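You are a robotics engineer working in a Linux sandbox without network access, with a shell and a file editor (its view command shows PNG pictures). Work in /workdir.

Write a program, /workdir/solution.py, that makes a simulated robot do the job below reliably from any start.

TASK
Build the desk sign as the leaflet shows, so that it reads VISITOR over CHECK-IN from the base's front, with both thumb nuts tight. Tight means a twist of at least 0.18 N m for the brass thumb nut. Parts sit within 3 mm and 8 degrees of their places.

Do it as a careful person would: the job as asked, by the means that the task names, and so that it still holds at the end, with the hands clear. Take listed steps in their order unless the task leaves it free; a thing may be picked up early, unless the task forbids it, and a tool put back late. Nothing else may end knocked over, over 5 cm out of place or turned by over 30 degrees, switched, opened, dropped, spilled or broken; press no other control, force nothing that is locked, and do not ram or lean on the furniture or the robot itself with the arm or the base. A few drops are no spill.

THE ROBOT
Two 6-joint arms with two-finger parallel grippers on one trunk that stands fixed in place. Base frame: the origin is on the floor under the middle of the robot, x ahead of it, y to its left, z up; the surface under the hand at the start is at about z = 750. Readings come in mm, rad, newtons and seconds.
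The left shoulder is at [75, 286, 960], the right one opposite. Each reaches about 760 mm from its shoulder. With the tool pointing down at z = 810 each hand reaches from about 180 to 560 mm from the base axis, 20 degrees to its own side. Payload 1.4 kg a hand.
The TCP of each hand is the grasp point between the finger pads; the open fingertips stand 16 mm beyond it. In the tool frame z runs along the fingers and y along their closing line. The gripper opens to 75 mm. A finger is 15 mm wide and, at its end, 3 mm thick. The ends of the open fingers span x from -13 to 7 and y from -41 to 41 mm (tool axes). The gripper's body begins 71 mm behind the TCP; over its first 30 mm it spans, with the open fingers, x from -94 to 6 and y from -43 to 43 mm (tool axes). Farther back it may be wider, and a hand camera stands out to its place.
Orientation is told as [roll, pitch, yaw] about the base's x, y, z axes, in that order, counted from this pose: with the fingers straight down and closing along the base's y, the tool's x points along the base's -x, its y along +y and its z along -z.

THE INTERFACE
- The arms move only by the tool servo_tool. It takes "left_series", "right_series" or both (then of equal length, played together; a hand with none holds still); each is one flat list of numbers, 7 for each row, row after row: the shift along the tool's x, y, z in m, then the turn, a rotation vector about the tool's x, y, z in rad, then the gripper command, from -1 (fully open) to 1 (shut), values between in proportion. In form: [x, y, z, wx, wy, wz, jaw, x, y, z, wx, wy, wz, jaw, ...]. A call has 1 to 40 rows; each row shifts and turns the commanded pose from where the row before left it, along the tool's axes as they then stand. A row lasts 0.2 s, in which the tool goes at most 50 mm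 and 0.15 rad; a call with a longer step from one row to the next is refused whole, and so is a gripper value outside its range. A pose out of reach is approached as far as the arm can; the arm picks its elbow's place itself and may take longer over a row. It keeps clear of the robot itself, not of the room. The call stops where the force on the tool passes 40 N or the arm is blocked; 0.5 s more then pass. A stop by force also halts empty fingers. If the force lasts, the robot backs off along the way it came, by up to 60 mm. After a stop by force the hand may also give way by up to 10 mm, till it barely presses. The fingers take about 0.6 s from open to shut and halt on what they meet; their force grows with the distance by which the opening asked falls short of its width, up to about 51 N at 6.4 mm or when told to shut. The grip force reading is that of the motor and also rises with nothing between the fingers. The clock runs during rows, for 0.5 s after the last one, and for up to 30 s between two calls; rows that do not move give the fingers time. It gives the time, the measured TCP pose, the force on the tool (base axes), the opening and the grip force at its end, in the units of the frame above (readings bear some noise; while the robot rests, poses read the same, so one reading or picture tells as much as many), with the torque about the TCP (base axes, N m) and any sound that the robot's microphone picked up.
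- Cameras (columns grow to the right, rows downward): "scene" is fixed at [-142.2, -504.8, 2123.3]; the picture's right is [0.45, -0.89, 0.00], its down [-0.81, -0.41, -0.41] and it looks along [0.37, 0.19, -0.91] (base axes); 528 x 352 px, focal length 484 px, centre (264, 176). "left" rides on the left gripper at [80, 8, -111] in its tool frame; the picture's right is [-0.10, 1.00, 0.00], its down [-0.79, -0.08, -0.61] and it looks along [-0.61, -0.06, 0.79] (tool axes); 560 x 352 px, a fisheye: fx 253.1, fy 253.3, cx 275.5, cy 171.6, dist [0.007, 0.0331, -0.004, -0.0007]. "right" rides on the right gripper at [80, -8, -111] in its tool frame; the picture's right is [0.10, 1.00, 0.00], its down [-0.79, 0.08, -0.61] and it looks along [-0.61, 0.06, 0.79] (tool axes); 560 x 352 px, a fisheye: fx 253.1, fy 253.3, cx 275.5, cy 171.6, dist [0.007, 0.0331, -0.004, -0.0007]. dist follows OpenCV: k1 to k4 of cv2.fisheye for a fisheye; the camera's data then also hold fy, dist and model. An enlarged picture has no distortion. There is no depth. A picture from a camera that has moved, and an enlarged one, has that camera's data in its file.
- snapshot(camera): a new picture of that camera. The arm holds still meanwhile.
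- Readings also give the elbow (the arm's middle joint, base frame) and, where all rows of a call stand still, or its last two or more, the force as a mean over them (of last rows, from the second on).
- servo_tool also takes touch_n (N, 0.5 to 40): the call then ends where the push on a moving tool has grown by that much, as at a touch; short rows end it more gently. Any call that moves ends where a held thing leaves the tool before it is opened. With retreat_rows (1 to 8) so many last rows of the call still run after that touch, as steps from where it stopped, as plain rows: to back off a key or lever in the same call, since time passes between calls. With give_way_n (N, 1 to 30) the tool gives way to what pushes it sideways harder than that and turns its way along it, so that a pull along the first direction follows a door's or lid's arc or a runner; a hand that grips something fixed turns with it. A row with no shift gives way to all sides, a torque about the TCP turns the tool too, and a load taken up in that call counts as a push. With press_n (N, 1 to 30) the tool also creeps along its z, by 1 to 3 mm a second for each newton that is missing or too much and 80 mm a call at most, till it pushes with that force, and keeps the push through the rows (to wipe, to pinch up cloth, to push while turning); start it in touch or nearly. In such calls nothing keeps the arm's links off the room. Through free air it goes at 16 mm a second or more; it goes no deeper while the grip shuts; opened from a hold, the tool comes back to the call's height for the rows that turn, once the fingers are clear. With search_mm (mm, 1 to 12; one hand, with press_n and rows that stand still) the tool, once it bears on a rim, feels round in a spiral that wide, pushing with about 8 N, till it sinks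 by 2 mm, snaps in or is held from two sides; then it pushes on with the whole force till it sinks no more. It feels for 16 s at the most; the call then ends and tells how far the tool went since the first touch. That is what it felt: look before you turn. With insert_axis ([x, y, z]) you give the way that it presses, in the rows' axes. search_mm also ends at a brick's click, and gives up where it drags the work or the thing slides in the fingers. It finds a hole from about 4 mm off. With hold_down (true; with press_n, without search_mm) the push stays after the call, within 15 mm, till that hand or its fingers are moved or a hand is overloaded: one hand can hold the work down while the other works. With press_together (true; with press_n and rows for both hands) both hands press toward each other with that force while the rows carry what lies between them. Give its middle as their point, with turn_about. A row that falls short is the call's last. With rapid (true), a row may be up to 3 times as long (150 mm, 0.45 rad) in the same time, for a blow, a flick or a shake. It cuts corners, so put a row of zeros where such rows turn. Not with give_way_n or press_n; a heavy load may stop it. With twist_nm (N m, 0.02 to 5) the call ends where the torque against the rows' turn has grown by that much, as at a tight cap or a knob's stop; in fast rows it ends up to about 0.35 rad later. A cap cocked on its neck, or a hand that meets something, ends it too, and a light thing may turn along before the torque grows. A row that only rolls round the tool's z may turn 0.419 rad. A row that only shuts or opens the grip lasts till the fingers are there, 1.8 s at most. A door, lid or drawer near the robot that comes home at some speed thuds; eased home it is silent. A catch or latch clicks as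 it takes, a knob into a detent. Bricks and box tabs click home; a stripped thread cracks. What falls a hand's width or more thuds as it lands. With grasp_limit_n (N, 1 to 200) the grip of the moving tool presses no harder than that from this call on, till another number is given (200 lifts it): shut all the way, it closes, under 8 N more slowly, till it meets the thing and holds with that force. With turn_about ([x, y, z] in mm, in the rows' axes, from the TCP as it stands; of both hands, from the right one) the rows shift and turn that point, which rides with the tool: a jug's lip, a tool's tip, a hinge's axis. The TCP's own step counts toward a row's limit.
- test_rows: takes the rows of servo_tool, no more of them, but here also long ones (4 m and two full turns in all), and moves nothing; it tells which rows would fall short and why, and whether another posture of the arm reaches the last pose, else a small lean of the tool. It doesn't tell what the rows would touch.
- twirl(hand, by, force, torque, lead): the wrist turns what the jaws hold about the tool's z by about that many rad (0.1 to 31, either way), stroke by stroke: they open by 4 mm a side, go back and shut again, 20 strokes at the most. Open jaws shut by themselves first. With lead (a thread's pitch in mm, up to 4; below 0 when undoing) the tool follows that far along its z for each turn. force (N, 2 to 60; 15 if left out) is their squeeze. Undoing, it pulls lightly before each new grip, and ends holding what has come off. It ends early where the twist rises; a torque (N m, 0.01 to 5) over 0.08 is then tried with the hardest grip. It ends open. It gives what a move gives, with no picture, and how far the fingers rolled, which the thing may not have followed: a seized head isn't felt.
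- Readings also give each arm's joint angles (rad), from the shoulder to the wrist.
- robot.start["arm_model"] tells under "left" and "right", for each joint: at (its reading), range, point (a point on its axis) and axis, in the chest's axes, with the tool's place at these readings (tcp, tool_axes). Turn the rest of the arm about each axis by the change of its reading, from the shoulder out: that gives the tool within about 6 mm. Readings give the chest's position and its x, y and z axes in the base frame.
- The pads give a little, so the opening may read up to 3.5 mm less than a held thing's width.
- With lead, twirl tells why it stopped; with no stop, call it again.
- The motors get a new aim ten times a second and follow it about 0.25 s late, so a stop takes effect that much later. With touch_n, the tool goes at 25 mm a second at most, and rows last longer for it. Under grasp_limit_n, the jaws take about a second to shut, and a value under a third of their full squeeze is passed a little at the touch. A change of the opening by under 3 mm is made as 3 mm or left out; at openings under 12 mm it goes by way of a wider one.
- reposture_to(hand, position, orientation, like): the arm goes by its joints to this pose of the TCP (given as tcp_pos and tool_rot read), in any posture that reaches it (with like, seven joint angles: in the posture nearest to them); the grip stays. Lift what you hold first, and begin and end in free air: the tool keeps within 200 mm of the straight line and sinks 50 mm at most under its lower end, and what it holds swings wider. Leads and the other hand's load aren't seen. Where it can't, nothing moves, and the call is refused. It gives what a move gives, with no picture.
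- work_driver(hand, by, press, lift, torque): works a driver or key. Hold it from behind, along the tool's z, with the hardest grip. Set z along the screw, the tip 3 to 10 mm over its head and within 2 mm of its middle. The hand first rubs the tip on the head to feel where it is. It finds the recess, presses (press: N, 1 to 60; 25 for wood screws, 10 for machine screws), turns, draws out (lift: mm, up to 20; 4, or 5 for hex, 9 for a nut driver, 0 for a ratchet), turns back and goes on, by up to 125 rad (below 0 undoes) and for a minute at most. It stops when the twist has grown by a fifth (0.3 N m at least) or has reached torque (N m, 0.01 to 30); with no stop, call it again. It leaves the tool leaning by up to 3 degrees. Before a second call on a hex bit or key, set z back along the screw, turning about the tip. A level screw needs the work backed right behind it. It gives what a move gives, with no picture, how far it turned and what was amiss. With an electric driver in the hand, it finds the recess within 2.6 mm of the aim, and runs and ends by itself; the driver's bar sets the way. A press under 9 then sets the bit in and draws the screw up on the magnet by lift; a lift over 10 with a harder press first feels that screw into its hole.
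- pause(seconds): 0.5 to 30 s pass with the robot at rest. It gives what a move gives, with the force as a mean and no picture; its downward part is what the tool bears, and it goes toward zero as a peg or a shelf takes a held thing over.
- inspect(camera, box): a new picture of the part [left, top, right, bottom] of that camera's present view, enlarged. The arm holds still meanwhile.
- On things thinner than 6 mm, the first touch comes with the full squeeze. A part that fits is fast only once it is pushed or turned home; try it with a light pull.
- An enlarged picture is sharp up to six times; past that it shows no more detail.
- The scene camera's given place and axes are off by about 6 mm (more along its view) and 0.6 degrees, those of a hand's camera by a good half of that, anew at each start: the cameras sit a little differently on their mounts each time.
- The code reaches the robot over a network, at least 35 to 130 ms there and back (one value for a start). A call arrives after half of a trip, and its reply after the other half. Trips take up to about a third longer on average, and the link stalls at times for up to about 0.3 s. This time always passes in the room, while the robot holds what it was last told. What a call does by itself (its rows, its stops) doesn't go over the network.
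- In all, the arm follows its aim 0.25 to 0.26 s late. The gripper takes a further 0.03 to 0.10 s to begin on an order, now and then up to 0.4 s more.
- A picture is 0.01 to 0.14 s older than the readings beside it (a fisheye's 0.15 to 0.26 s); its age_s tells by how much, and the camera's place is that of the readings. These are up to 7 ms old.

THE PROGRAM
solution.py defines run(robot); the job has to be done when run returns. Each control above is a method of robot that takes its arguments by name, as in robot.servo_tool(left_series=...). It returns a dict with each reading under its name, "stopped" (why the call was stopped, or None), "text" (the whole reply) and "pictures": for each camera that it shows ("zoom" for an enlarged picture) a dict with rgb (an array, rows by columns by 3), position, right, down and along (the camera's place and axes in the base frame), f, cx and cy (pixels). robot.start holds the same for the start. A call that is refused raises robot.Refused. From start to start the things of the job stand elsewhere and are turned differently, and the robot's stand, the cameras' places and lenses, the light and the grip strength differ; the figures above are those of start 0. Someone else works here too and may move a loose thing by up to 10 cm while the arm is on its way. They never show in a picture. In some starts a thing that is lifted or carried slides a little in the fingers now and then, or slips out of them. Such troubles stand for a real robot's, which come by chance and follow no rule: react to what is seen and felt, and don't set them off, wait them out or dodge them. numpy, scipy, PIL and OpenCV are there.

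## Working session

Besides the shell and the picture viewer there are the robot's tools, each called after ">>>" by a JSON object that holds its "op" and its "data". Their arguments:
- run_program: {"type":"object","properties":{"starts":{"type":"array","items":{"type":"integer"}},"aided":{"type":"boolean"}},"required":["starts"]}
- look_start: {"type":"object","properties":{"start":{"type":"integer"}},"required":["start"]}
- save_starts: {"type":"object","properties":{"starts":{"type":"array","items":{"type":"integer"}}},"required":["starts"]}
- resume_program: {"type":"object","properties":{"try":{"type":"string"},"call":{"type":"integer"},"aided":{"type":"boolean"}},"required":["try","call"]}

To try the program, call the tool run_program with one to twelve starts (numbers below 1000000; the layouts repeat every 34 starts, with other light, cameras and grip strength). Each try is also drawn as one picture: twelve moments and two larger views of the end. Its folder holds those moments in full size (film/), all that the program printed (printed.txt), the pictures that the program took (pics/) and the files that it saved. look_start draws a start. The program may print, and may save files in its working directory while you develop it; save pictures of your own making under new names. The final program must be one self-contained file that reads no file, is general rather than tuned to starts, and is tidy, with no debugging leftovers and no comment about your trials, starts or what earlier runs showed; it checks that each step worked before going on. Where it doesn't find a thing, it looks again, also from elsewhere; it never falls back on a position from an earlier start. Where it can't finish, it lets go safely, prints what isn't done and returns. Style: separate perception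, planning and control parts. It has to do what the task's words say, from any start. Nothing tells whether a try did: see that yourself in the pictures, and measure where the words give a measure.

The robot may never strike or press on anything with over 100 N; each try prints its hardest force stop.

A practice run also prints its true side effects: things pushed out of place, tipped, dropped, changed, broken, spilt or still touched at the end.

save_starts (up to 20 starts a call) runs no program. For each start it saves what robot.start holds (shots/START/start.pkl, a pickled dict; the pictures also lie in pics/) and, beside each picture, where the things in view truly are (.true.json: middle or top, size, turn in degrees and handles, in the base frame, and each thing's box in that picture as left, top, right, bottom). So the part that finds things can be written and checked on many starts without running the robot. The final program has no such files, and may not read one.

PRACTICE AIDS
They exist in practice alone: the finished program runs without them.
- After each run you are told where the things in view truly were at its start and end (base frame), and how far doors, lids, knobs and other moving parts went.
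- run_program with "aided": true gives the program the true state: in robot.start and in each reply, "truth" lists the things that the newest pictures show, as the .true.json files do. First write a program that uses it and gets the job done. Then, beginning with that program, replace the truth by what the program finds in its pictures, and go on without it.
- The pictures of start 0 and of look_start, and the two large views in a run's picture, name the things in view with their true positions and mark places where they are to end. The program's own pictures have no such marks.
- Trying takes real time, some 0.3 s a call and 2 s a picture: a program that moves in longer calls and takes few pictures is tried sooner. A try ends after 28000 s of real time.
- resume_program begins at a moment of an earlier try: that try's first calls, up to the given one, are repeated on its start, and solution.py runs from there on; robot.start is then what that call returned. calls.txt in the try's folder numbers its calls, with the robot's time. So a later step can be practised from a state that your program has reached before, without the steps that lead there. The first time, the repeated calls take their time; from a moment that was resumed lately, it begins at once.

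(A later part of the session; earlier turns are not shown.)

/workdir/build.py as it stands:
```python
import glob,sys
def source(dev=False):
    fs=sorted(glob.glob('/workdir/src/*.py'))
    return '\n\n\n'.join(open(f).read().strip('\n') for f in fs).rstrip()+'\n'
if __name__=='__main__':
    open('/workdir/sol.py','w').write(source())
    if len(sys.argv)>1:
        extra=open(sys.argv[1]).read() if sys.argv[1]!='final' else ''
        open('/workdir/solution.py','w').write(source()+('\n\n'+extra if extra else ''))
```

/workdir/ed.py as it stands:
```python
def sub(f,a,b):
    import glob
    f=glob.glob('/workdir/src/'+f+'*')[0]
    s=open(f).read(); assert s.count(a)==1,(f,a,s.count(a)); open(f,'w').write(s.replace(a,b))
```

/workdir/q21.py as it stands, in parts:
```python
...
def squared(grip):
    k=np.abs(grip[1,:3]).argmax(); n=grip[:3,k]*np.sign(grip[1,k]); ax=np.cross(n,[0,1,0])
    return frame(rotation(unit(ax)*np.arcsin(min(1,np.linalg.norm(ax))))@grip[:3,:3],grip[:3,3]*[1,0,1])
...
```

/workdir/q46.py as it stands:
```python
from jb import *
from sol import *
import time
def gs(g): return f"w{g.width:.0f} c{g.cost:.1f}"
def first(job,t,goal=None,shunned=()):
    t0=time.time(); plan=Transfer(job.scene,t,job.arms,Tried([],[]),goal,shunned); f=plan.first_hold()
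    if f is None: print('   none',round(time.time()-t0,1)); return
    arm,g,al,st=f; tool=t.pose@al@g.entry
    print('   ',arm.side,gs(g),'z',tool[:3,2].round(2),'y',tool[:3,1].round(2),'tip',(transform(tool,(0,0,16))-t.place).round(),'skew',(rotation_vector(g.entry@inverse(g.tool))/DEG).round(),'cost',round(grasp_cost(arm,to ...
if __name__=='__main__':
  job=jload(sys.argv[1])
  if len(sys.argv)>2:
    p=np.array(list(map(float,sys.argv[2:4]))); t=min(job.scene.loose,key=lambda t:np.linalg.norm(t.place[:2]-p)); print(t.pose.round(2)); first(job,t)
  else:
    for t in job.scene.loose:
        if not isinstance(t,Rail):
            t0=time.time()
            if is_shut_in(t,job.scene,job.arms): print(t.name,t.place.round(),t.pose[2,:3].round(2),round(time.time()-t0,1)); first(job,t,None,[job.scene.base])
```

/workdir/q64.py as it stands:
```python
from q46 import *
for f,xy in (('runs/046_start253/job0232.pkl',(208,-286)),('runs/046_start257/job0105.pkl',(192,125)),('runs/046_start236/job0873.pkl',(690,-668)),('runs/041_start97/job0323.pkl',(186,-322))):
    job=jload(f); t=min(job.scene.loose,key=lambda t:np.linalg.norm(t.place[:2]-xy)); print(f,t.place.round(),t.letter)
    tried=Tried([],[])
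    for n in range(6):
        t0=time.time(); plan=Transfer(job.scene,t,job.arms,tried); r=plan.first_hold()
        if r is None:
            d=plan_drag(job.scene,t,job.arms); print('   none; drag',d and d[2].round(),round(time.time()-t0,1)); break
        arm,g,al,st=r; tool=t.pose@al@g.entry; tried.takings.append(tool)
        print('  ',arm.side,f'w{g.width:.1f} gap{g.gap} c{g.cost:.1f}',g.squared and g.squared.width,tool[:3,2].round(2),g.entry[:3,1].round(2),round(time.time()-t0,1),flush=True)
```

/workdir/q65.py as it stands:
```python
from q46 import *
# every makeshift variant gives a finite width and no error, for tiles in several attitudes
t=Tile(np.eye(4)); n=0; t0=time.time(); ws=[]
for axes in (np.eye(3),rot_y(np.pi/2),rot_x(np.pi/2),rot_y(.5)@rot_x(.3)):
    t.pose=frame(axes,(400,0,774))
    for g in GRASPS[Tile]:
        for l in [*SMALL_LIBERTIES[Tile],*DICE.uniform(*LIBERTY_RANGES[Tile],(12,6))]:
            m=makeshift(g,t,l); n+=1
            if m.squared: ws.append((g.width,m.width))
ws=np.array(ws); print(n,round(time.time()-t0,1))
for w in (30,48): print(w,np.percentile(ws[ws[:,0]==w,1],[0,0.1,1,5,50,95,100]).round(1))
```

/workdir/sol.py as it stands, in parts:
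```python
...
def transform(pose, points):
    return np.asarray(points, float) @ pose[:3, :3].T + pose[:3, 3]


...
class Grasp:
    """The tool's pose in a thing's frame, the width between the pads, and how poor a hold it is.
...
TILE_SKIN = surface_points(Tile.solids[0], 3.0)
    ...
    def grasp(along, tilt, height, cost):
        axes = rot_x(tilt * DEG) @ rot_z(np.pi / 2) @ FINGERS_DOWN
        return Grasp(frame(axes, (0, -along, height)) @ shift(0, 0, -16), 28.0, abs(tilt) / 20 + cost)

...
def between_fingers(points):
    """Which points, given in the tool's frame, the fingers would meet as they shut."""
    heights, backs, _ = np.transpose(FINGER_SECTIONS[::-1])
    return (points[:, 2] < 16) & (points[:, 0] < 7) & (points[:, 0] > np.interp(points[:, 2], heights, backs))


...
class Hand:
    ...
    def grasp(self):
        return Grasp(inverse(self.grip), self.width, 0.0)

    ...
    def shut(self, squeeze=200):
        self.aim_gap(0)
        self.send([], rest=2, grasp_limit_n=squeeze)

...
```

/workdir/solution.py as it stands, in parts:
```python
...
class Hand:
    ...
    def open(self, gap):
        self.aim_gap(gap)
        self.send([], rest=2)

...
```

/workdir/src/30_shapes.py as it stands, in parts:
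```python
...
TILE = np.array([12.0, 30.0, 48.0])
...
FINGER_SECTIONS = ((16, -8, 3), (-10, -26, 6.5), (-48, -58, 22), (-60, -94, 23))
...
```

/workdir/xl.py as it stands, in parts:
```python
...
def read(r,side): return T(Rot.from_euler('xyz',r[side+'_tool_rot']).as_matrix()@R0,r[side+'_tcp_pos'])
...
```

```bash
cd /workdir && cat > p6.py <<'EOF'
from ed import sub
sub('75', '''    middles = transform(to_tool, np.outer(np.linspace(-0.4, 0.4, 15) * (np.abs(up) @ TILE), up))
    if not np.any((np.abs(middles[:, 0]) < 5) & (middles[:, 2] < 11)):
        return Grasp(squared.entry, grasp.width, np.inf)
    skin = transform(to_tool, TILE_SKIN)
    return Grasp(squared.entry, np.ptp(skin[between_fingers(skin), 1]), cost + 2, None, narrowing, squared)
''', '''    middles = transform(to_tool, np.outer(np.linspace(-0.4, 0.4, 15) * (np.abs(up) @ TILE), up))
    if np.any((np.abs(middles[:, 0]) < 5) & (middles[:, 2] < 11)):
        across = between_fingers(transform(to_tool, TILE_SKIN))[:, 1]
        off_centre = abs(across.min() + across.max()) / 2
        if off_centre < 6 - narrowing / 3:
            return Grasp(squared.entry, np.ptp(across), cost + 2 + off_centre, None, narrowing, squared)
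    return Grasp(squared.entry, grasp.width, np.inf)
''')
sub('75', '''    """Which points, given in the tool's frame, the fingers would meet as they shut."""
    heights, backs, _ = np.transpose(FINGER_SECTIONS[::-1])
    return (points[:, 2] < 16) & (points[:, 0] < 7) & (points[:, 0] > np.interp(points[:, 2], heights, backs))
''', '''    """Of points in the tool's frame, those that the fingers would meet as they shut."""
    (x, _, z), (heights, backs, _) = points.T, np.transpose(FINGER_SECTIONS[::-1])
    return points[(z < 16) & (x < 7) & (x > np.interp(z, heights, backs))]
''')
EOF
PYTHONPATH=. python p6.py && python build.py && awk 'length>120' src/*.py; python q65.py; timeout 500 python q64.py
```

```text
118560 18.0
30 [26.1 30.  30.  30.  33.7 43.8 52.4]
48 [42.5 44.2 46.4 48.  50.6 56.8 57.9]
runs/046_start253/job0232.pkl [ 209. -286.  756.] None
   right w56.5 gap74 c12.1 48.0 [-0.14 -0.1  -0.98] [-0.    0.47 -0.88] 4.1
   right w56.5 gap74 c12.1 48.0 [-0.14 -0.1  -0.98] [-0.    0.47 -0.88] 4.0
   right w56.5 gap74 c12.1 48.0 [-0.14 -0.1  -0.98] [-0.    0.47 -0.88] 4.1
   right w56.5 gap74 c12.1 48.0 [-0.14 -0.1  -0.98] [-0.    0.47 -0.88] 4.0
   none; drag [-20. -35.   0.] 22.5
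runs/046_start257/job0105.pkl [192. 125. 756.] None
   left w30.0 gap48 c5.1 None [-0.17 -0.04 -0.98] [0. 1. 0.] 0.6
   left w30.0 gap48 c5.1 None [-0.17 -0.04 -0.98] [0. 1. 0.] 0.7
   left w30.0 gap48 c5.1 None [-0.17 -0.04 -0.98] [0. 1. 0.] 0.8
   left w30.0 gap48 c5.1 None [-0.17 -0.04 -0.98] [0. 1. 0.] 0.8
   right w30.0 gap40 c8.7 30.0 [ 0.  0. -1.] [0. 1. 0.] 4.6
   right w30.0 gap40 c8.7 30.0 [ 0.  0. -1.] [0. 1. 0.] 4.6
runs/046_start236/job0873.pkl [ 690. -668.  774.] None
   right w12.0 gap38 c9.7 None [ 0.52 -0.72 -0.45] [0.92 0.36 0.12] 7.9
   right w12.0 gap34 c11.5 None [ 0.62 -0.58 -0.52] [0.86 0.46 0.21] 11.0
   right w12.0 gap42 c9.4 None [ 0.64 -0.59 -0.5 ] [0.85 0.47 0.21] 6.3
   right w12.0 gap39 c9.9 None [ 0.55 -0.72 -0.43] [0.91 0.39 0.11] 8.1
   none; drag [-61.  22.   0.] 21.9
runs/041_start97/job0323.pkl [ 186. -322.  774.] I
   right w12.0 gap30 c9.7 None [-0.29  0.53 -0.8 ] [-0.93 -0.29 -0.22] 11.5
   right w32.4 gap42 c12.2 30.0 [-0.35 -0.1  -0.93] [ 0.36 -0.93 -0.  ] 6.3
   left w12.0 gap34 c8.4 None [-0.32 -0.66 -0.68] [-0.97  0.19 -0.17] 10.0
   right w35.4 gap52 c8.8 30.0 [-0.33 -0.24 -0.91] [ 0.36 -0.92 -0.16] 6.7
   left w12.0 gap27 c8.9 None [-0.33 -0.67 -0.67] [-0.96  0.24 -0.13] 7.0
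   left w12.0 gap33 c6.4 None [-0.3  -0.65 -0.7 ] [-0.97  0.2  -0.13] 7.1
```

```bash
cd /workdir && cat mk.sh && ./mk.sh e8.py && wc -l solution.py src/*.py && python -c "import ast;ast.parse(open('solution.py').read())" && ls runs | tail -15
```

```text
#!/bin/bash
cd /workdir; cat devx.py devlog.py $1 > v/_extra.py; python build.py v/_extra.py; python -c "import ast;ast.parse(open('solution.py').read())"
  3668 solution.py
    36 src/00_head.py
   121 src/10_geometry.py
   156 src/20_arm.py
   329 src/30_shapes.py
   224 src/40_picture.py
   156 src/45_adjust.py
   368 src/50_find.py
    79 src/55_letters.py
   203 src/60_scene.py
   232 src/70_plan.py
   497 src/75_grasps.py
   238 src/80_hand.py
   319 src/85_skills.py
   284 src/90_worker.py
   219 src/95_job.py
  7129 total
044_start226
044_start228
045_start217
046_start236
046_start240
046_start247
046_start250
046_start253
046_start257
046_start258
046_start263
046_start264
046_start268
046_start270
046_start271
```

>>> {"op": "run_program", "data": {"starts": [253,304,273,275,282,288,289,293,295,299,300,301]}}

```text
start 253: the program ran to its end; ended at 2699 s after 1280 calls; force stops 0; side effects: none; picture: runs/047_start253/film.png
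truly, at the start (base frame, mm): slotted rail middle [466.0, -150.0, 771.0], turned -90.0 degrees; top rail middle [404.0, -150.0, 769.0], turned -90.0 degrees; letter c tile middle [350.0, 202.0, 779.0], turned -90.0 degrees; letter h tile middle [349.0, -450.0, 779.0], turned -90.0 degrees; letter e tile middle [544.0, 281.0, 774.0], turned 146.0 degrees; letter c tile middle [196.0, -354.0, 756.0], turned -116.0 degrees; letter k tile middle [410.0, -348.0, 774.0], turned 29.0 degrees; dash tile middle [308.0, 303.0, 774.0], turned -4.0 degrees; letter i tile middle [350.0, 150.0, 779.0], turned -90.0 degrees; letter n tile middle [349.0, -398.0, 779.0], turned -90.0 degrees; letter v tile middle [199.0, 57.0, 774.0], turned -25.0 degrees; letter i tile middle [424.0, -502.0, 779.0], turned -90.0 degrees; letter s tile middle [425.0, 202.0, 779.0], turned -90.0 degrees; letter i tile middle [280.0, -600.0, 774.0], turned -98.0 degrees; letter t tile middle [350.0, 98.0, 779.0], turned -90.0 degrees; letter o tile middle [485.0, -367.0, 774.0], turned -167.0 degrees
truly, at the end (base frame, mm): slotted rail middle [311.0, -149.0, 821.0], turned -90.0 degrees; top rail middle [310.0, -149.0, 875.0], turned -90.0 degrees; letter c tile middle [311.0, -132.0, 789.0], turned -91.0 degrees; letter h tile middle [311.0, -65.0, 789.0], turned -91.0 degrees; letter e tile middle [311.0, -99.0, 789.0], turned -91.0 degrees; letter c tile middle [312.0, -30.0, 789.0], turned -91.0 degrees; letter k tile middle [310.0, -167.0, 789.0], turned -90.0 degrees; dash tile middle [310.0, -200.0, 789.0], turned -90.0 degrees; letter i tile middle [310.0, -234.0, 789.0], turned -91.0 degrees; letter n tile middle [309.0, -269.0, 789.0], turned -90.0 degrees; letter v tile middle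 [311.0, -47.0, 845.0], turned -90.0 degrees; letter i tile middle [311.0, -81.0, 845.0], turned -90.0 degrees; letter i tile middle [310.0, -149.0, 845.0], turned -90.0 degrees; letter t tile middle [310.0, -183.0, 845.0], turned -90.0 degrees; letter o tile middle [310.0, -217.0, 845.0], turned -90.0 degrees; letter r tile middle [309.0, -251.0, 845.0], turned -90.0 degrees
trouble: None
t 2699 recoveries 4 due 0

start 304: the program ran to its end; ended at 2241 s after 1026 calls; force stops 0; side effects: none; picture: runs/047_start304/film.png
truly, at the start (base frame, mm): slotted rail middle [566.0, -300.0, 771.0], turned -90.0 degrees; top rail middle [504.0, -300.0, 769.0], turned -90.0 degrees; letter c tile middle [291.0, 10.0, 774.0], turned -152.0 degrees; letter h tile middle [449.0, -600.0, 779.0], turned -90.0 degrees; letter e tile middle [635.0, -52.0, 774.0], turned 35.0 degrees; letter c tile middle [272.0, -377.0, 774.0], turned 142.0 degrees; letter k tile middle [577.0, -544.0, 774.0], turned 23.0 degrees; dash tile middle [313.0, -314.0, 774.0], turned 39.0 degrees; letter i tile middle [449.0, 0.0, 779.0], turned -90.0 degrees; letter n tile middle [323.0, -593.0, 774.0], turned -108.0 degrees; letter v tile middle [339.0, -98.0, 774.0], turned 117.0 degrees; letter i tile middle [524.0, -652.0, 779.0], turned -90.0 degrees; letter s tile middle [525.0, 52.0, 779.0], turned -90.0 degrees; letter i tile middle [248.0, -661.0, 774.0], turned 35.0 degrees; letter t tile middle [407.0, 110.0, 774.0], turned 89.0 degrees; letter o tile middle [690.0, -668.0, 774.0], turned -82.0 degrees
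truly, at the end (base frame, mm): slotted rail middle [410.0, -299.0, 821.0], turned 90.0 degrees; top rail middle [410.0, -298.0, 875.0], turned -90.0 degrees; letter c tile middle [409.0, -282.0, 789.0], turned -90.0 degrees; letter h tile middle [409.0, -214.0, 789.0], turned -90.0 degrees; letter e tile middle [409.0, -248.0, 789.0], turned -90.0 degrees; letter c tile middle [409.0, -180.0, 789.0], turned -91.0 degrees; letter k tile middle [409.0, -316.0, 789.0], turned -90.0 degrees; dash tile middle [409.0, -350.0, 789.0], turned -89.0 degrees; letter i tile middle [409.0, -384.0, 789.0], turned -90.0 degrees; letter n tile middle [409.0, -418.0, 789.0], turned -89.0 degrees; letter v tile middle [408.0, -197.0, 845.0], turned -90.0 degrees; letter i tile middle [408.0, -231.0, 845.0], turned -90.0 degrees; letter s tile middle [409.0, -265.0, 845.0], turned -90.0 degrees; letter i tile middle [409.0, -299.0, 845.0], turned -91.0 degrees; letter t tile middle [409.0, -333.0, 845.0], turned -90.0 degrees; letter o tile middle [409.0, -366.0, 845.0], turned -90.0 degrees
trouble: None
t 2241 recoveries 1 due 0

start 273: the program ran to its end; ended at 2168 s after 960 calls; force stops 0; side effects: none; picture: runs/047_start273/film.png
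truly, at the start (base frame, mm): slotted rail middle [566.0, -200.0, 771.0], turned -90.0 degrees; top rail middle [504.0, -200.0, 769.0], turned -90.0 degrees; letter c tile middle [317.0, 134.0, 774.0], turned 112.0 degrees; letter h tile middle [449.0, -500.0, 779.0], turned -90.0 degrees; letter e tile middle [592.0, 69.0, 774.0], turned -85.0 degrees; letter c tile middle [289.0, -284.0, 774.0], turned -141.0 degrees; letter k tile middle [661.0, -454.0, 774.0], turned -179.0 degrees; dash tile middle [276.0, 36.0, 774.0], turned 118.0 degrees; letter i tile middle [450.0, 100.0, 779.0], turned -90.0 degrees; letter n tile middle [278.0, -498.0, 774.0], turned -106.0 degrees; letter v tile middle [401.0, 201.0, 764.0], turned 180.0 degrees; letter i tile middle [524.0, -552.0, 779.0], turned -90.0 degrees; letter s tile middle [525.0, 152.0, 779.0], turned -90.0 degrees; letter i tile middle [273.0, -642.0, 774.0], turned -148.0 degrees; letter t tile middle [363.0, 254.0, 774.0], turned -98.0 degrees; letter o tile middle [606.0, -459.0, 774.0], turned 64.0 degrees
truly, at the end (base frame, mm): slotted rail middle [409.0, -199.0, 821.0], turned -90.0 degrees; top rail middle [410.0, -199.0, 875.0], turned -90.0 degrees; letter c tile middle [409.0, -182.0, 789.0], turned -91.0 degrees; letter h tile middle [409.0, -114.0, 789.0], turned -90.0 degrees; letter e tile middle [409.0, -148.0, 789.0], turned -91.0 degrees; letter c tile middle [409.0, -80.0, 789.0], turned -90.0 degrees; letter k tile middle [409.0, -216.0, 789.0], turned -90.0 degrees; dash tile middle [408.0, -250.0, 789.0], turned -90.0 degrees; letter i tile middle [409.0, -284.0, 789.0], turned -90.0 degrees; letter n tile middle [409.0, -319.0, 789.0], turned -90.0 degrees; letter v tile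 middle [409.0, -97.0, 845.0], turned -89.0 degrees; letter i tile middle [408.0, -131.0, 845.0], turned -90.0 degrees; letter s tile middle [409.0, -165.0, 845.0], turned -90.0 degrees; letter i tile middle [408.0, -199.0, 845.0], turned -91.0 degrees; letter t tile middle [408.0, -233.0, 845.0], turned -91.0 degrees; letter o tile middle [408.0, -267.0, 845.0], turned -90.0 degrees
trouble: None
t 2168 recoveries 0 due 0

start 275: the program ran to its end; ended at 2346 s after 1063 calls; force stops 0; side effects: none; picture: runs/047_start275/film.png
truly, at the start (base frame, mm): slotted rail middle [567.0, -183.0, 771.0], turned -92.0 degrees; top rail middle [505.0, -181.0, 769.0], turned -92.0 degrees; letter c tile middle [415.0, 267.0, 774.0], turned 15.0 degrees; letter h tile middle [444.0, -484.0, 779.0], turned -93.0 degrees; letter e tile middle [574.0, 14.0, 774.0], turned 18.0 degrees; letter c tile middle [255.0, -279.0, 774.0], turned 32.0 degrees; letter k tile middle [665.0, -505.0, 774.0], turned -71.0 degrees; dash tile middle [375.0, 152.0, 779.0], turned -90.0 degrees; letter i tile middle [450.0, 100.0, 779.0], turned -90.0 degrees; letter n tile middle [309.0, -289.0, 774.0], turned -24.0 degrees; letter v tile middle [309.0, -102.0, 774.0], turned -150.0 degrees; letter i tile middle [516.0, -540.0, 779.0], turned -93.0 degrees; letter s tile middle [525.0, 152.0, 779.0], turned -90.0 degrees; letter i tile middle [437.0, -634.0, 774.0], turned -39.0 degrees; letter t tile middle [254.0, -143.0, 774.0], turned 178.0 degrees; letter o tile middle [546.0, -378.0, 774.0], turned -164.0 degrees
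truly, at the end (base frame, mm): slotted rail middle [409.0, -199.0, 821.0], turned -90.0 degrees; top rail middle [410.0, -200.0, 875.0], turned -90.0 degrees; letter c tile middle [409.0, -182.0, 789.0], turned -90.0 degrees; letter h tile middle [409.0, -114.0, 789.0], turned -90.0 degrees; letter e tile middle [409.0, -148.0, 789.0], turned -90.0 degrees; letter c tile middle [409.0, -80.0, 789.0], turned -91.0 degrees; letter k tile middle [409.0, -217.0, 789.0], turned -90.0 degrees; dash tile middle [409.0, -251.0, 789.0], turned -91.0 degrees; letter i tile middle [409.0, -284.0, 789.0], turned -91.0 degrees; letter n tile middle [409.0, -319.0, 789.0], turned -90.0 degrees; letter v tile middle [408.0, -97.0, 845.0], turned -90.0 degrees; letter i tile middle [409.0, -131.0, 845.0], turned -90.0 degrees; letter s tile middle [409.0, -165.0, 845.0], turned -90.0 degrees; letter i tile middle [409.0, -199.0, 845.0], turned -91.0 degrees; letter t tile middle [409.0, -233.0, 845.0], turned -90.0 degrees; letter o tile middle [409.0, -267.0, 845.0], turned -91.0 degrees
trouble: None
t 2346 recoveries 0 due 0

start 282: the program ran to its end; ended at 2196 s after 1020 calls; force stops 0; side effects: none; picture: runs/047_start282/film.png
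truly, at the start (base frame, mm): slotted rail middle [567.0, -215.0, 771.0], turned -89.0 degrees; top rail middle [505.0, -216.0, 769.0], turned -89.0 degrees; letter c tile middle [274.0, 98.0, 774.0], turned -43.0 degrees; letter h tile middle [449.0, -500.0, 779.0], turned -90.0 degrees; letter e tile middle [521.0, -20.0, 756.0], turned -17.0 degrees; letter c tile middle [248.0, -481.0, 774.0], turned -151.0 degrees; letter k tile middle [660.0, -427.0, 774.0], turned 73.0 degrees; dash tile middle [432.0, 236.0, 774.0], turned 130.0 degrees; letter i tile middle [450.0, 100.0, 779.0], turned -90.0 degrees; letter n tile middle [466.0, -631.0, 774.0], turned -48.0 degrees; letter v tile middle [276.0, -14.0, 774.0], turned 123.0 degrees; letter i tile middle [524.0, -552.0, 779.0], turned -90.0 degrees; letter s tile middle [525.0, 152.0, 779.0], turned -90.0 degrees; letter i tile middle [257.0, -272.0, 774.0], turned -72.0 degrees; letter t tile middle [426.0, 195.0, 774.0], turned 175.0 degrees; letter o tile middle [668.0, -494.0, 774.0], turned -109.0 degrees
truly, at the end (base frame, mm): slotted rail middle [409.0, -199.0, 821.0], turned -90.0 degrees; top rail middle [410.0, -199.0, 875.0], turned -90.0 degrees; letter c tile middle [409.0, -182.0, 789.0], turned -90.0 degrees; letter h tile middle [409.0, -114.0, 789.0], turned -90.0 degrees; letter e tile middle [409.0, -148.0, 789.0], turned -90.0 degrees; letter c tile middle [409.0, -80.0, 789.0], turned -90.0 degrees; letter k tile middle [409.0, -216.0, 789.0], turned -90.0 degrees; dash tile middle [409.0, -250.0, 789.0], turned -90.0 degrees; letter i tile middle [409.0, -130.0, 845.0], turned -91.0 degrees; letter n tile middle [409.0, -318.0, 789.0], turned -89.0 degrees; letter v tile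 middle [409.0, -97.0, 845.0], turned -89.0 degrees; letter i tile middle [408.0, -199.0, 845.0], turned -90.0 degrees; letter s tile middle [409.0, -164.0, 845.0], turned -91.0 degrees; letter i tile middle [409.0, -284.0, 789.0], turned -91.0 degrees; letter t tile middle [408.0, -232.0, 845.0], turned -90.0 degrees; letter o tile middle [409.0, -267.0, 845.0], turned -90.0 degrees
trouble: None
t 2196 recoveries 0 due 0

start 288: the program ran to its end; ended at 2541 s after 1155 calls; force stops 0; side effects: none; picture: runs/047_start288/film.png
truly, at the start (base frame, mm): slotted rail middle [515.0, -99.0, 771.0], turned -88.0 degrees; top rail middle [453.0, -101.0, 769.0], turned -88.0 degrees; letter c tile middle [221.0, 26.0, 774.0], turned -47.0 degrees; letter h tile middle [399.0, -400.0, 779.0], turned -90.0 degrees; letter e tile middle [532.0, 303.0, 774.0], turned -177.0 degrees; letter c tile middle [376.0, -299.0, 774.0], turned 158.0 degrees; letter k tile middle [601.0, -399.0, 774.0], turned 94.0 degrees; dash tile middle [378.0, 343.0, 774.0], turned -83.0 degrees; letter i tile middle [400.0, 200.0, 779.0], turned -90.0 degrees; letter n tile middle [199.0, -501.0, 774.0], turned 153.0 degrees; letter v tile middle [258.0, -53.0, 774.0], turned -14.0 degrees; letter i tile middle [474.0, -452.0, 779.0], turned -90.0 degrees; letter s tile middle [475.0, 252.0, 779.0], turned -90.0 degrees; letter i tile middle [413.0, -510.0, 774.0], turned -146.0 degrees; letter t tile middle [400.0, 148.0, 779.0], turned -90.0 degrees; letter o tile middle [629.0, -486.0, 774.0], turned 0.0 degrees
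truly, at the end (base frame, mm): slotted rail middle [366.0, -99.0, 821.0], turned -91.0 degrees; top rail middle [366.0, -99.0, 875.0], turned -91.0 degrees; letter c tile middle [367.0, 20.0, 789.0], turned -91.0 degrees; letter h tile middle [367.0, -14.0, 789.0], turned -91.0 degrees; letter k tile middle [365.0, -116.0, 789.0], turned -91.0 degrees; dash tile middle [364.0, -149.0, 789.0], turned -91.0 degrees; letter i tile middle [364.0, -183.0, 789.0], turned -91.0 degrees; letter n tile middle [363.0, -217.0, 789.0], turned -91.0 degrees; letter v tile middle [368.0, 3.0, 845.0], turned -91.0 degrees; letter i tile middle [367.0, -31.0, 845.0], turned -91.0 degrees; letter o tile middle [364.0, -167.0, 845.0], turned -91.0 degrees; letter r tile middle [364.0, -201.0, 845.0], turned -91.0 degrees; brass thumb nut middle [369.0, 54.0, 888.0], turned 10.0 degrees; brass thumb nut middle [362.0, -250.0, 888.0], turned 99.0 degrees; letter rack middle [400.0, -400.0, 760.0], turned -90.0 degrees; letter rack middle [399.0, 228.0, 760.0], turned -104.0 degrees
trouble: None
t 2541 recoveries 4 due 0

start 289: the program ran to its end; ended at 3715 s after 1827 calls; force stops 0; side effects: sg nut0 is still touched; picture: runs/047_start289/film.png
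truly, at the start (base frame, mm): slotted rail middle [516.0, -155.0, 771.0], turned -90.0 degrees; top rail middle [454.0, -155.0, 769.0], turned -90.0 degrees; letter c tile middle [342.0, 279.0, 774.0], turned 128.0 degrees; letter h tile middle [396.0, -459.0, 779.0], turned -92.0 degrees; letter e tile middle [616.0, 206.0, 774.0], turned -140.0 degrees; letter c tile middle [358.0, -629.0, 774.0], turned 0.0 degrees; letter k tile middle [528.0, -366.0, 774.0], turned -92.0 degrees; dash tile middle [327.0, 327.0, 774.0], turned 125.0 degrees; letter i tile middle [400.0, 150.0, 779.0], turned -90.0 degrees; letter n tile middle [254.0, -611.0, 774.0], turned 69.0 degrees; letter v tile middle [210.0, -71.0, 774.0], turned 105.0 degrees; letter i tile middle [470.0, -513.0, 779.0], turned -92.0 degrees; letter s tile middle [475.0, 202.0, 779.0], turned -90.0 degrees; letter i tile middle [216.0, -548.0, 774.0], turned -149.0 degrees; letter t tile middle [400.0, 98.0, 779.0], turned -90.0 degrees; letter o tile middle [564.0, -498.0, 774.0], turned 7.0 degrees
truly, at the end (base frame, mm): slotted rail middle [360.0, -149.0, 821.0], turned -90.0 degrees; top rail middle [360.0, -149.0, 875.0], turned -90.0 degrees; letter c tile middle [359.0, -30.0, 789.0], turned -91.0 degrees; letter h tile middle [359.0, -64.0, 789.0], turned -90.0 degrees; letter e tile middle [359.0, -98.0, 789.0], turned -90.0 degrees; letter c tile middle [359.0, -132.0, 789.0], turned -90.0 degrees; letter k tile middle [359.0, -167.0, 789.0], turned -90.0 degrees; dash tile middle [359.0, -200.0, 789.0], turned -90.0 degrees; letter i tile middle [359.0, -234.0, 789.0], turned -91.0 degrees; letter n tile middle [359.0, -268.0, 789.0], turned -89.0 degrees; letter v tile middle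 [360.0, -47.0, 845.0], turned -90.0 degrees; letter i tile middle [360.0, -81.0, 845.0], turned -91.0 degrees; letter s tile middle [359.0, -115.0, 845.0], turned -90.0 degrees; letter i tile middle [359.0, -149.0, 845.0], turned -90.0 degrees; letter t tile middle [359.0, -183.0, 845.0], turned -91.0 degrees; letter o tile middle [359.0, -217.0, 845.0], turned -90.0 degrees
t 3715 recoveries 17 due 2 starting the left nut

start 293: the program ran to its end; ended at 2222 s after 991 calls; force stops 0; side effects: none; picture: runs/047_start293/film.png
truly, at the start (base frame, mm): slotted rail middle [516.0, -250.0, 771.0], turned -90.0 degrees; top rail middle [454.0, -250.0, 769.0], turned -90.0 degrees; letter c tile middle [238.0, 49.0, 774.0], turned -110.0 degrees; letter h tile middle [399.0, -550.0, 779.0], turned -90.0 degrees; letter e tile middle [555.0, 18.0, 774.0], turned 93.0 degrees; letter c tile middle [241.0, -478.0, 774.0], turned 131.0 degrees; letter k tile middle [651.0, -496.0, 774.0], turned -14.0 degrees; dash tile middle [264.0, -8.0, 774.0], turned 39.0 degrees; letter i tile middle [400.0, 50.0, 779.0], turned -90.0 degrees; letter n tile middle [399.0, -498.0, 779.0], turned -90.0 degrees; letter v tile middle [220.0, 117.0, 774.0], turned -160.0 degrees; letter i tile middle [474.0, -602.0, 779.0], turned -90.0 degrees; letter s tile middle [475.0, 102.0, 779.0], turned -90.0 degrees; letter i tile middle [225.0, -542.0, 774.0], turned 77.0 degrees; letter t tile middle [237.0, -300.0, 774.0], turned -98.0 degrees; letter o tile middle [420.0, -663.0, 774.0], turned 79.0 degrees
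truly, at the end (base frame, mm): slotted rail middle [360.0, -249.0, 821.0], turned -90.0 degrees; top rail middle [360.0, -249.0, 875.0], turned -90.0 degrees; letter c tile middle [359.0, -233.0, 789.0], turned -90.0 degrees; letter h tile middle [359.0, -164.0, 789.0], turned -91.0 degrees; letter e tile middle [359.0, -199.0, 789.0], turned -90.0 degrees; letter c tile middle [359.0, -130.0, 789.0], turned -91.0 degrees; letter k tile middle [359.0, -267.0, 789.0], turned -90.0 degrees; dash tile middle [359.0, -301.0, 789.0], turned -90.0 degrees; letter i tile middle [359.0, -335.0, 789.0], turned -90.0 degrees; letter n tile middle [359.0, -369.0, 789.0], turned -90.0 degrees; letter v tile middle [360.0, -147.0, 845.0], turned -90.0 degrees; letter i tile middle [360.0, -249.0, 845.0], turned -90.0 degrees; letter s tile middle [360.0, -215.0, 845.0], turned -89.0 degrees; letter i tile middle [360.0, -181.0, 845.0], turned -90.0 degrees; letter t tile middle [360.0, -283.0, 845.0], turned -90.0 degrees; letter o tile middle [360.0, -317.0, 845.0], turned -90.0 degrees
trouble: None
t 2222 recoveries 0 due 0

start 295: the program ran to its end; ended at 2153 s after 959 calls; force stops 0; side effects: none; picture: runs/047_start295/film.png
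truly, at the start (base frame, mm): slotted rail middle [516.0, -100.0, 771.0], turned -90.0 degrees; top rail middle [454.0, -100.0, 769.0], turned -90.0 degrees; letter c tile middle [354.0, 347.0, 774.0], turned -10.0 degrees; letter h tile middle [399.0, -400.0, 779.0], turned -90.0 degrees; letter e tile middle [580.0, 161.0, 774.0], turned 8.0 degrees; letter c tile middle [266.0, -485.0, 774.0], turned -36.0 degrees; letter k tile middle [553.0, -357.0, 774.0], turned -93.0 degrees; dash tile middle [383.0, 300.0, 774.0], turned 149.0 degrees; letter i tile middle [399.0, 200.0, 779.0], turned -90.0 degrees; letter n tile middle [399.0, -348.0, 779.0], turned -90.0 degrees; letter v tile middle [240.0, 171.0, 774.0], turned 115.0 degrees; letter i tile middle [474.0, -452.0, 779.0], turned -90.0 degrees; letter s tile middle [474.0, 252.0, 779.0], turned -90.0 degrees; letter i tile middle [403.0, -523.0, 774.0], turned -135.0 degrees; letter t tile middle [279.0, -124.0, 774.0], turned -118.0 degrees; letter o tile middle [623.0, -404.0, 774.0], turned -53.0 degrees
truly, at the end (base frame, mm): slotted rail middle [359.0, -98.0, 821.0], turned -90.0 degrees; top rail middle [360.0, -98.0, 875.0], turned -90.0 degrees; letter c tile middle [359.0, -82.0, 789.0], turned -90.0 degrees; letter h tile middle [359.0, -14.0, 789.0], turned -90.0 degrees; letter c tile middle [359.0, 20.0, 789.0], turned -90.0 degrees; letter k tile middle [359.0, -116.0, 789.0], turned -89.0 degrees; dash tile middle [359.0, -150.0, 789.0], turned -90.0 degrees; letter i tile middle [359.0, -184.0, 789.0], turned -91.0 degrees; letter n tile middle [359.0, -218.0, 789.0], turned -90.0 degrees; letter v tile middle [359.0, 4.0, 845.0], turned -90.0 degrees; letter i tile middle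 [359.0, -30.0, 845.0], turned -91.0 degrees; letter t tile middle [359.0, -132.0, 845.0], turned -90.0 degrees; letter o tile middle [359.0, -166.0, 845.0], turned -90.0 degrees; letter r tile middle [359.0, -201.0, 845.0], turned -91.0 degrees; brass thumb nut middle [360.0, 53.0, 888.0], turned 91.0 degrees; brass thumb nut middle [359.0, -251.0, 888.0], turned -24.0 degrees
trouble: None
t 2153 recoveries 0 due 0

start 299: the program ran to its end; ended at 2899 s after 1290 calls; force stops 0; side effects: none; picture: runs/047_start299/film.png
truly, at the start (base frame, mm): slotted rail middle [466.0, -254.0, 771.0], turned -92.0 degrees; top rail middle [404.0, -253.0, 769.0], turned -92.0 degrees; letter c tile middle [209.0, 100.0, 774.0], turned -123.0 degrees; letter h tile middle [347.0, -562.0, 779.0], turned -90.0 degrees; letter e tile middle [589.0, 42.0, 774.0], turned -120.0 degrees; letter c tile middle [184.0, -661.0, 774.0], turned -30.0 degrees; letter k tile middle [517.0, -486.0, 774.0], turned -135.0 degrees; dash tile middle [349.0, 168.0, 774.0], turned 5.0 degrees; letter i tile middle [350.0, 50.0, 779.0], turned -90.0 degrees; letter n tile middle [215.0, -266.0, 774.0], turned -115.0 degrees; letter v tile middle [206.0, 11.0, 774.0], turned 81.0 degrees; letter i tile middle [422.0, -615.0, 779.0], turned -90.0 degrees; letter s tile middle [425.0, 102.0, 779.0], turned -90.0 degrees; letter i tile middle [170.0, -493.0, 774.0], turned 27.0 degrees; letter t tile middle [349.0, -2.0, 779.0], turned -90.0 degrees; letter o tile middle [392.0, -684.0, 774.0], turned -102.0 degrees
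truly, at the end (base frame, mm): slotted rail middle [311.0, -249.0, 821.0], turned -90.0 degrees; top rail middle [311.0, -249.0, 875.0], turned 90.0 degrees; letter c tile middle [310.0, -131.0, 789.0], turned -90.0 degrees; letter h tile middle [310.0, -165.0, 789.0], turned -90.0 degrees; letter e tile middle [310.0, -199.0, 789.0], turned -91.0 degrees; letter c tile middle [310.0, -233.0, 789.0], turned -91.0 degrees; letter k tile middle [310.0, -266.0, 789.0], turned -90.0 degrees; dash tile middle [310.0, -301.0, 789.0], turned -90.0 degrees; letter i tile middle [310.0, -181.0, 845.0], turned -90.0 degrees; letter n tile middle [310.0, -369.0, 789.0], turned -89.0 degrees; letter v tile middle [310.0, -147.0, 845.0], turned -90.0 degrees; letter i tile middle [310.0, -249.0, 845.0], turned -91.0 degrees; letter s tile middle [310.0, -215.0, 845.0], turned -91.0 degrees; letter i tile middle [310.0, -335.0, 789.0], turned -90.0 degrees; letter t tile middle [310.0, -283.0, 845.0], turned -90.0 degrees; letter o tile middle [310.0, -317.0, 845.0], turned -90.0 degrees
trouble: None
t 2899 recoveries 4 due 0

start 300: the program ran to its end; ended at 2518 s after 1114 calls; force stops 0; side effects: none; picture: runs/047_start300/film.png
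truly, at the start (base frame, mm): slotted rail middle [466.0, -200.0, 771.0], turned -90.0 degrees; top rail middle [404.0, -200.0, 769.0], turned -90.0 degrees; letter c tile middle [178.0, 234.0, 774.0], turned -137.0 degrees; letter h tile middle [349.0, -500.0, 779.0], turned -90.0 degrees; letter e tile middle [401.0, -8.0, 774.0], turned -18.0 degrees; letter c tile middle [226.0, -199.0, 774.0], turned -138.0 degrees; letter k tile middle [484.0, -594.0, 774.0], turned -26.0 degrees; dash tile middle [229.0, -126.0, 774.0], turned -162.0 degrees; letter i tile middle [349.0, 100.0, 779.0], turned -90.0 degrees; letter n tile middle [201.0, -333.0, 774.0], turned 29.0 degrees; letter v tile middle [179.0, 24.0, 774.0], turned -169.0 degrees; letter i tile middle [424.0, -552.0, 779.0], turned -90.0 degrees; letter s tile middle [424.0, 152.0, 779.0], turned -90.0 degrees; letter i tile middle [309.0, -614.0, 774.0], turned -15.0 degrees; letter t tile middle [356.0, 5.0, 774.0], turned 171.0 degrees; letter o tile middle [496.0, -462.0, 774.0], turned 96.0 degrees
truly, at the end (base frame, mm): slotted rail middle [309.0, -199.0, 821.0], turned -90.0 degrees; top rail middle [309.0, -198.0, 875.0], turned -90.0 degrees; letter c tile middle [309.0, -182.0, 789.0], turned -90.0 degrees; letter h tile middle [310.0, -114.0, 789.0], turned -90.0 degrees; letter e tile middle [309.0, -148.0, 789.0], turned -90.0 degrees; letter c tile middle [309.0, -80.0, 789.0], turned -91.0 degrees; letter k tile middle [309.0, -216.0, 789.0], turned -90.0 degrees; dash tile middle [309.0, -250.0, 789.0], turned -90.0 degrees; letter i tile middle [309.0, -284.0, 789.0], turned -90.0 degrees; letter n tile middle [309.0, -318.0, 789.0], turned -90.0 degrees; letter v tile middle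 [309.0, -97.0, 845.0], turned -90.0 degrees; letter i tile middle [309.0, -130.0, 845.0], turned -90.0 degrees; letter s tile middle [309.0, -164.0, 845.0], turned -90.0 degrees; letter i tile middle [309.0, -198.0, 845.0], turned -91.0 degrees; letter t tile middle [309.0, -232.0, 845.0], turned -91.0 degrees; letter o tile middle [308.0, -266.0, 845.0], turned -90.0 degrees
trouble: None
t 2518 recoveries 1 due 0

start 301: the program ran to its end; ended at 2195 s after 1008 calls; force stops 0; side effects: none; picture: runs/047_start301/film.png
truly, at the start (base frame, mm): slotted rail middle [466.0, -200.0, 771.0], turned -90.0 degrees; top rail middle [404.0, -200.0, 769.0], turned -90.0 degrees; letter c tile middle [356.0, 225.0, 774.0], turned -43.0 degrees; letter h tile middle [349.0, -500.0, 779.0], turned -90.0 degrees; letter e tile middle [562.0, 44.0, 774.0], turned -24.0 degrees; letter c tile middle [161.0, -508.0, 774.0], turned 117.0 degrees; letter k tile middle [468.0, -480.0, 774.0], turned -61.0 degrees; dash tile middle [199.0, 229.0, 774.0], turned -168.0 degrees; letter i tile middle [350.0, 100.0, 779.0], turned -90.0 degrees; letter n tile middle [222.0, -182.0, 774.0], turned 70.0 degrees; letter v tile middle [224.0, 69.0, 774.0], turned -75.0 degrees; letter i tile middle [424.0, -552.0, 779.0], turned -90.0 degrees; letter s tile middle [425.0, 152.0, 779.0], turned -90.0 degrees; letter i tile middle [186.0, -322.0, 774.0], turned 85.0 degrees; letter t tile middle [195.0, -18.0, 774.0], turned -38.0 degrees; letter o tile middle [408.0, -397.0, 774.0], turned 4.0 degrees
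truly, at the end (base frame, mm): slotted rail middle [310.0, -199.0, 821.0], turned -90.0 degrees; top rail middle [309.0, -198.0, 875.0], turned -90.0 degrees; letter c tile middle [309.0, -182.0, 789.0], turned -90.0 degrees; letter h tile middle [309.0, -114.0, 789.0], turned -89.0 degrees; letter e tile middle [309.0, -148.0, 789.0], turned -90.0 degrees; letter c tile middle [309.0, -80.0, 789.0], turned -91.0 degrees; letter k tile middle [309.0, -216.0, 789.0], turned -90.0 degrees; dash tile middle [309.0, -250.0, 789.0], turned -90.0 degrees; letter i tile middle [309.0, -284.0, 789.0], turned -90.0 degrees; letter n tile middle [309.0, -318.0, 789.0], turned -90.0 degrees; letter v tile middle [309.0, -97.0, 845.0], turned -90.0 degrees; letter i tile middle [309.0, -199.0, 845.0], turned -90.0 degrees; letter s tile middle [309.0, -165.0, 845.0], turned -91.0 degrees; letter i tile middle [309.0, -131.0, 845.0], turned -90.0 degrees; letter t tile middle [309.0, -232.0, 845.0], turned -90.0 degrees; letter o tile middle [309.0, -266.0, 845.0], turned -90.0 degrees
trouble: None
t 2195 recoveries 1 due 0
```

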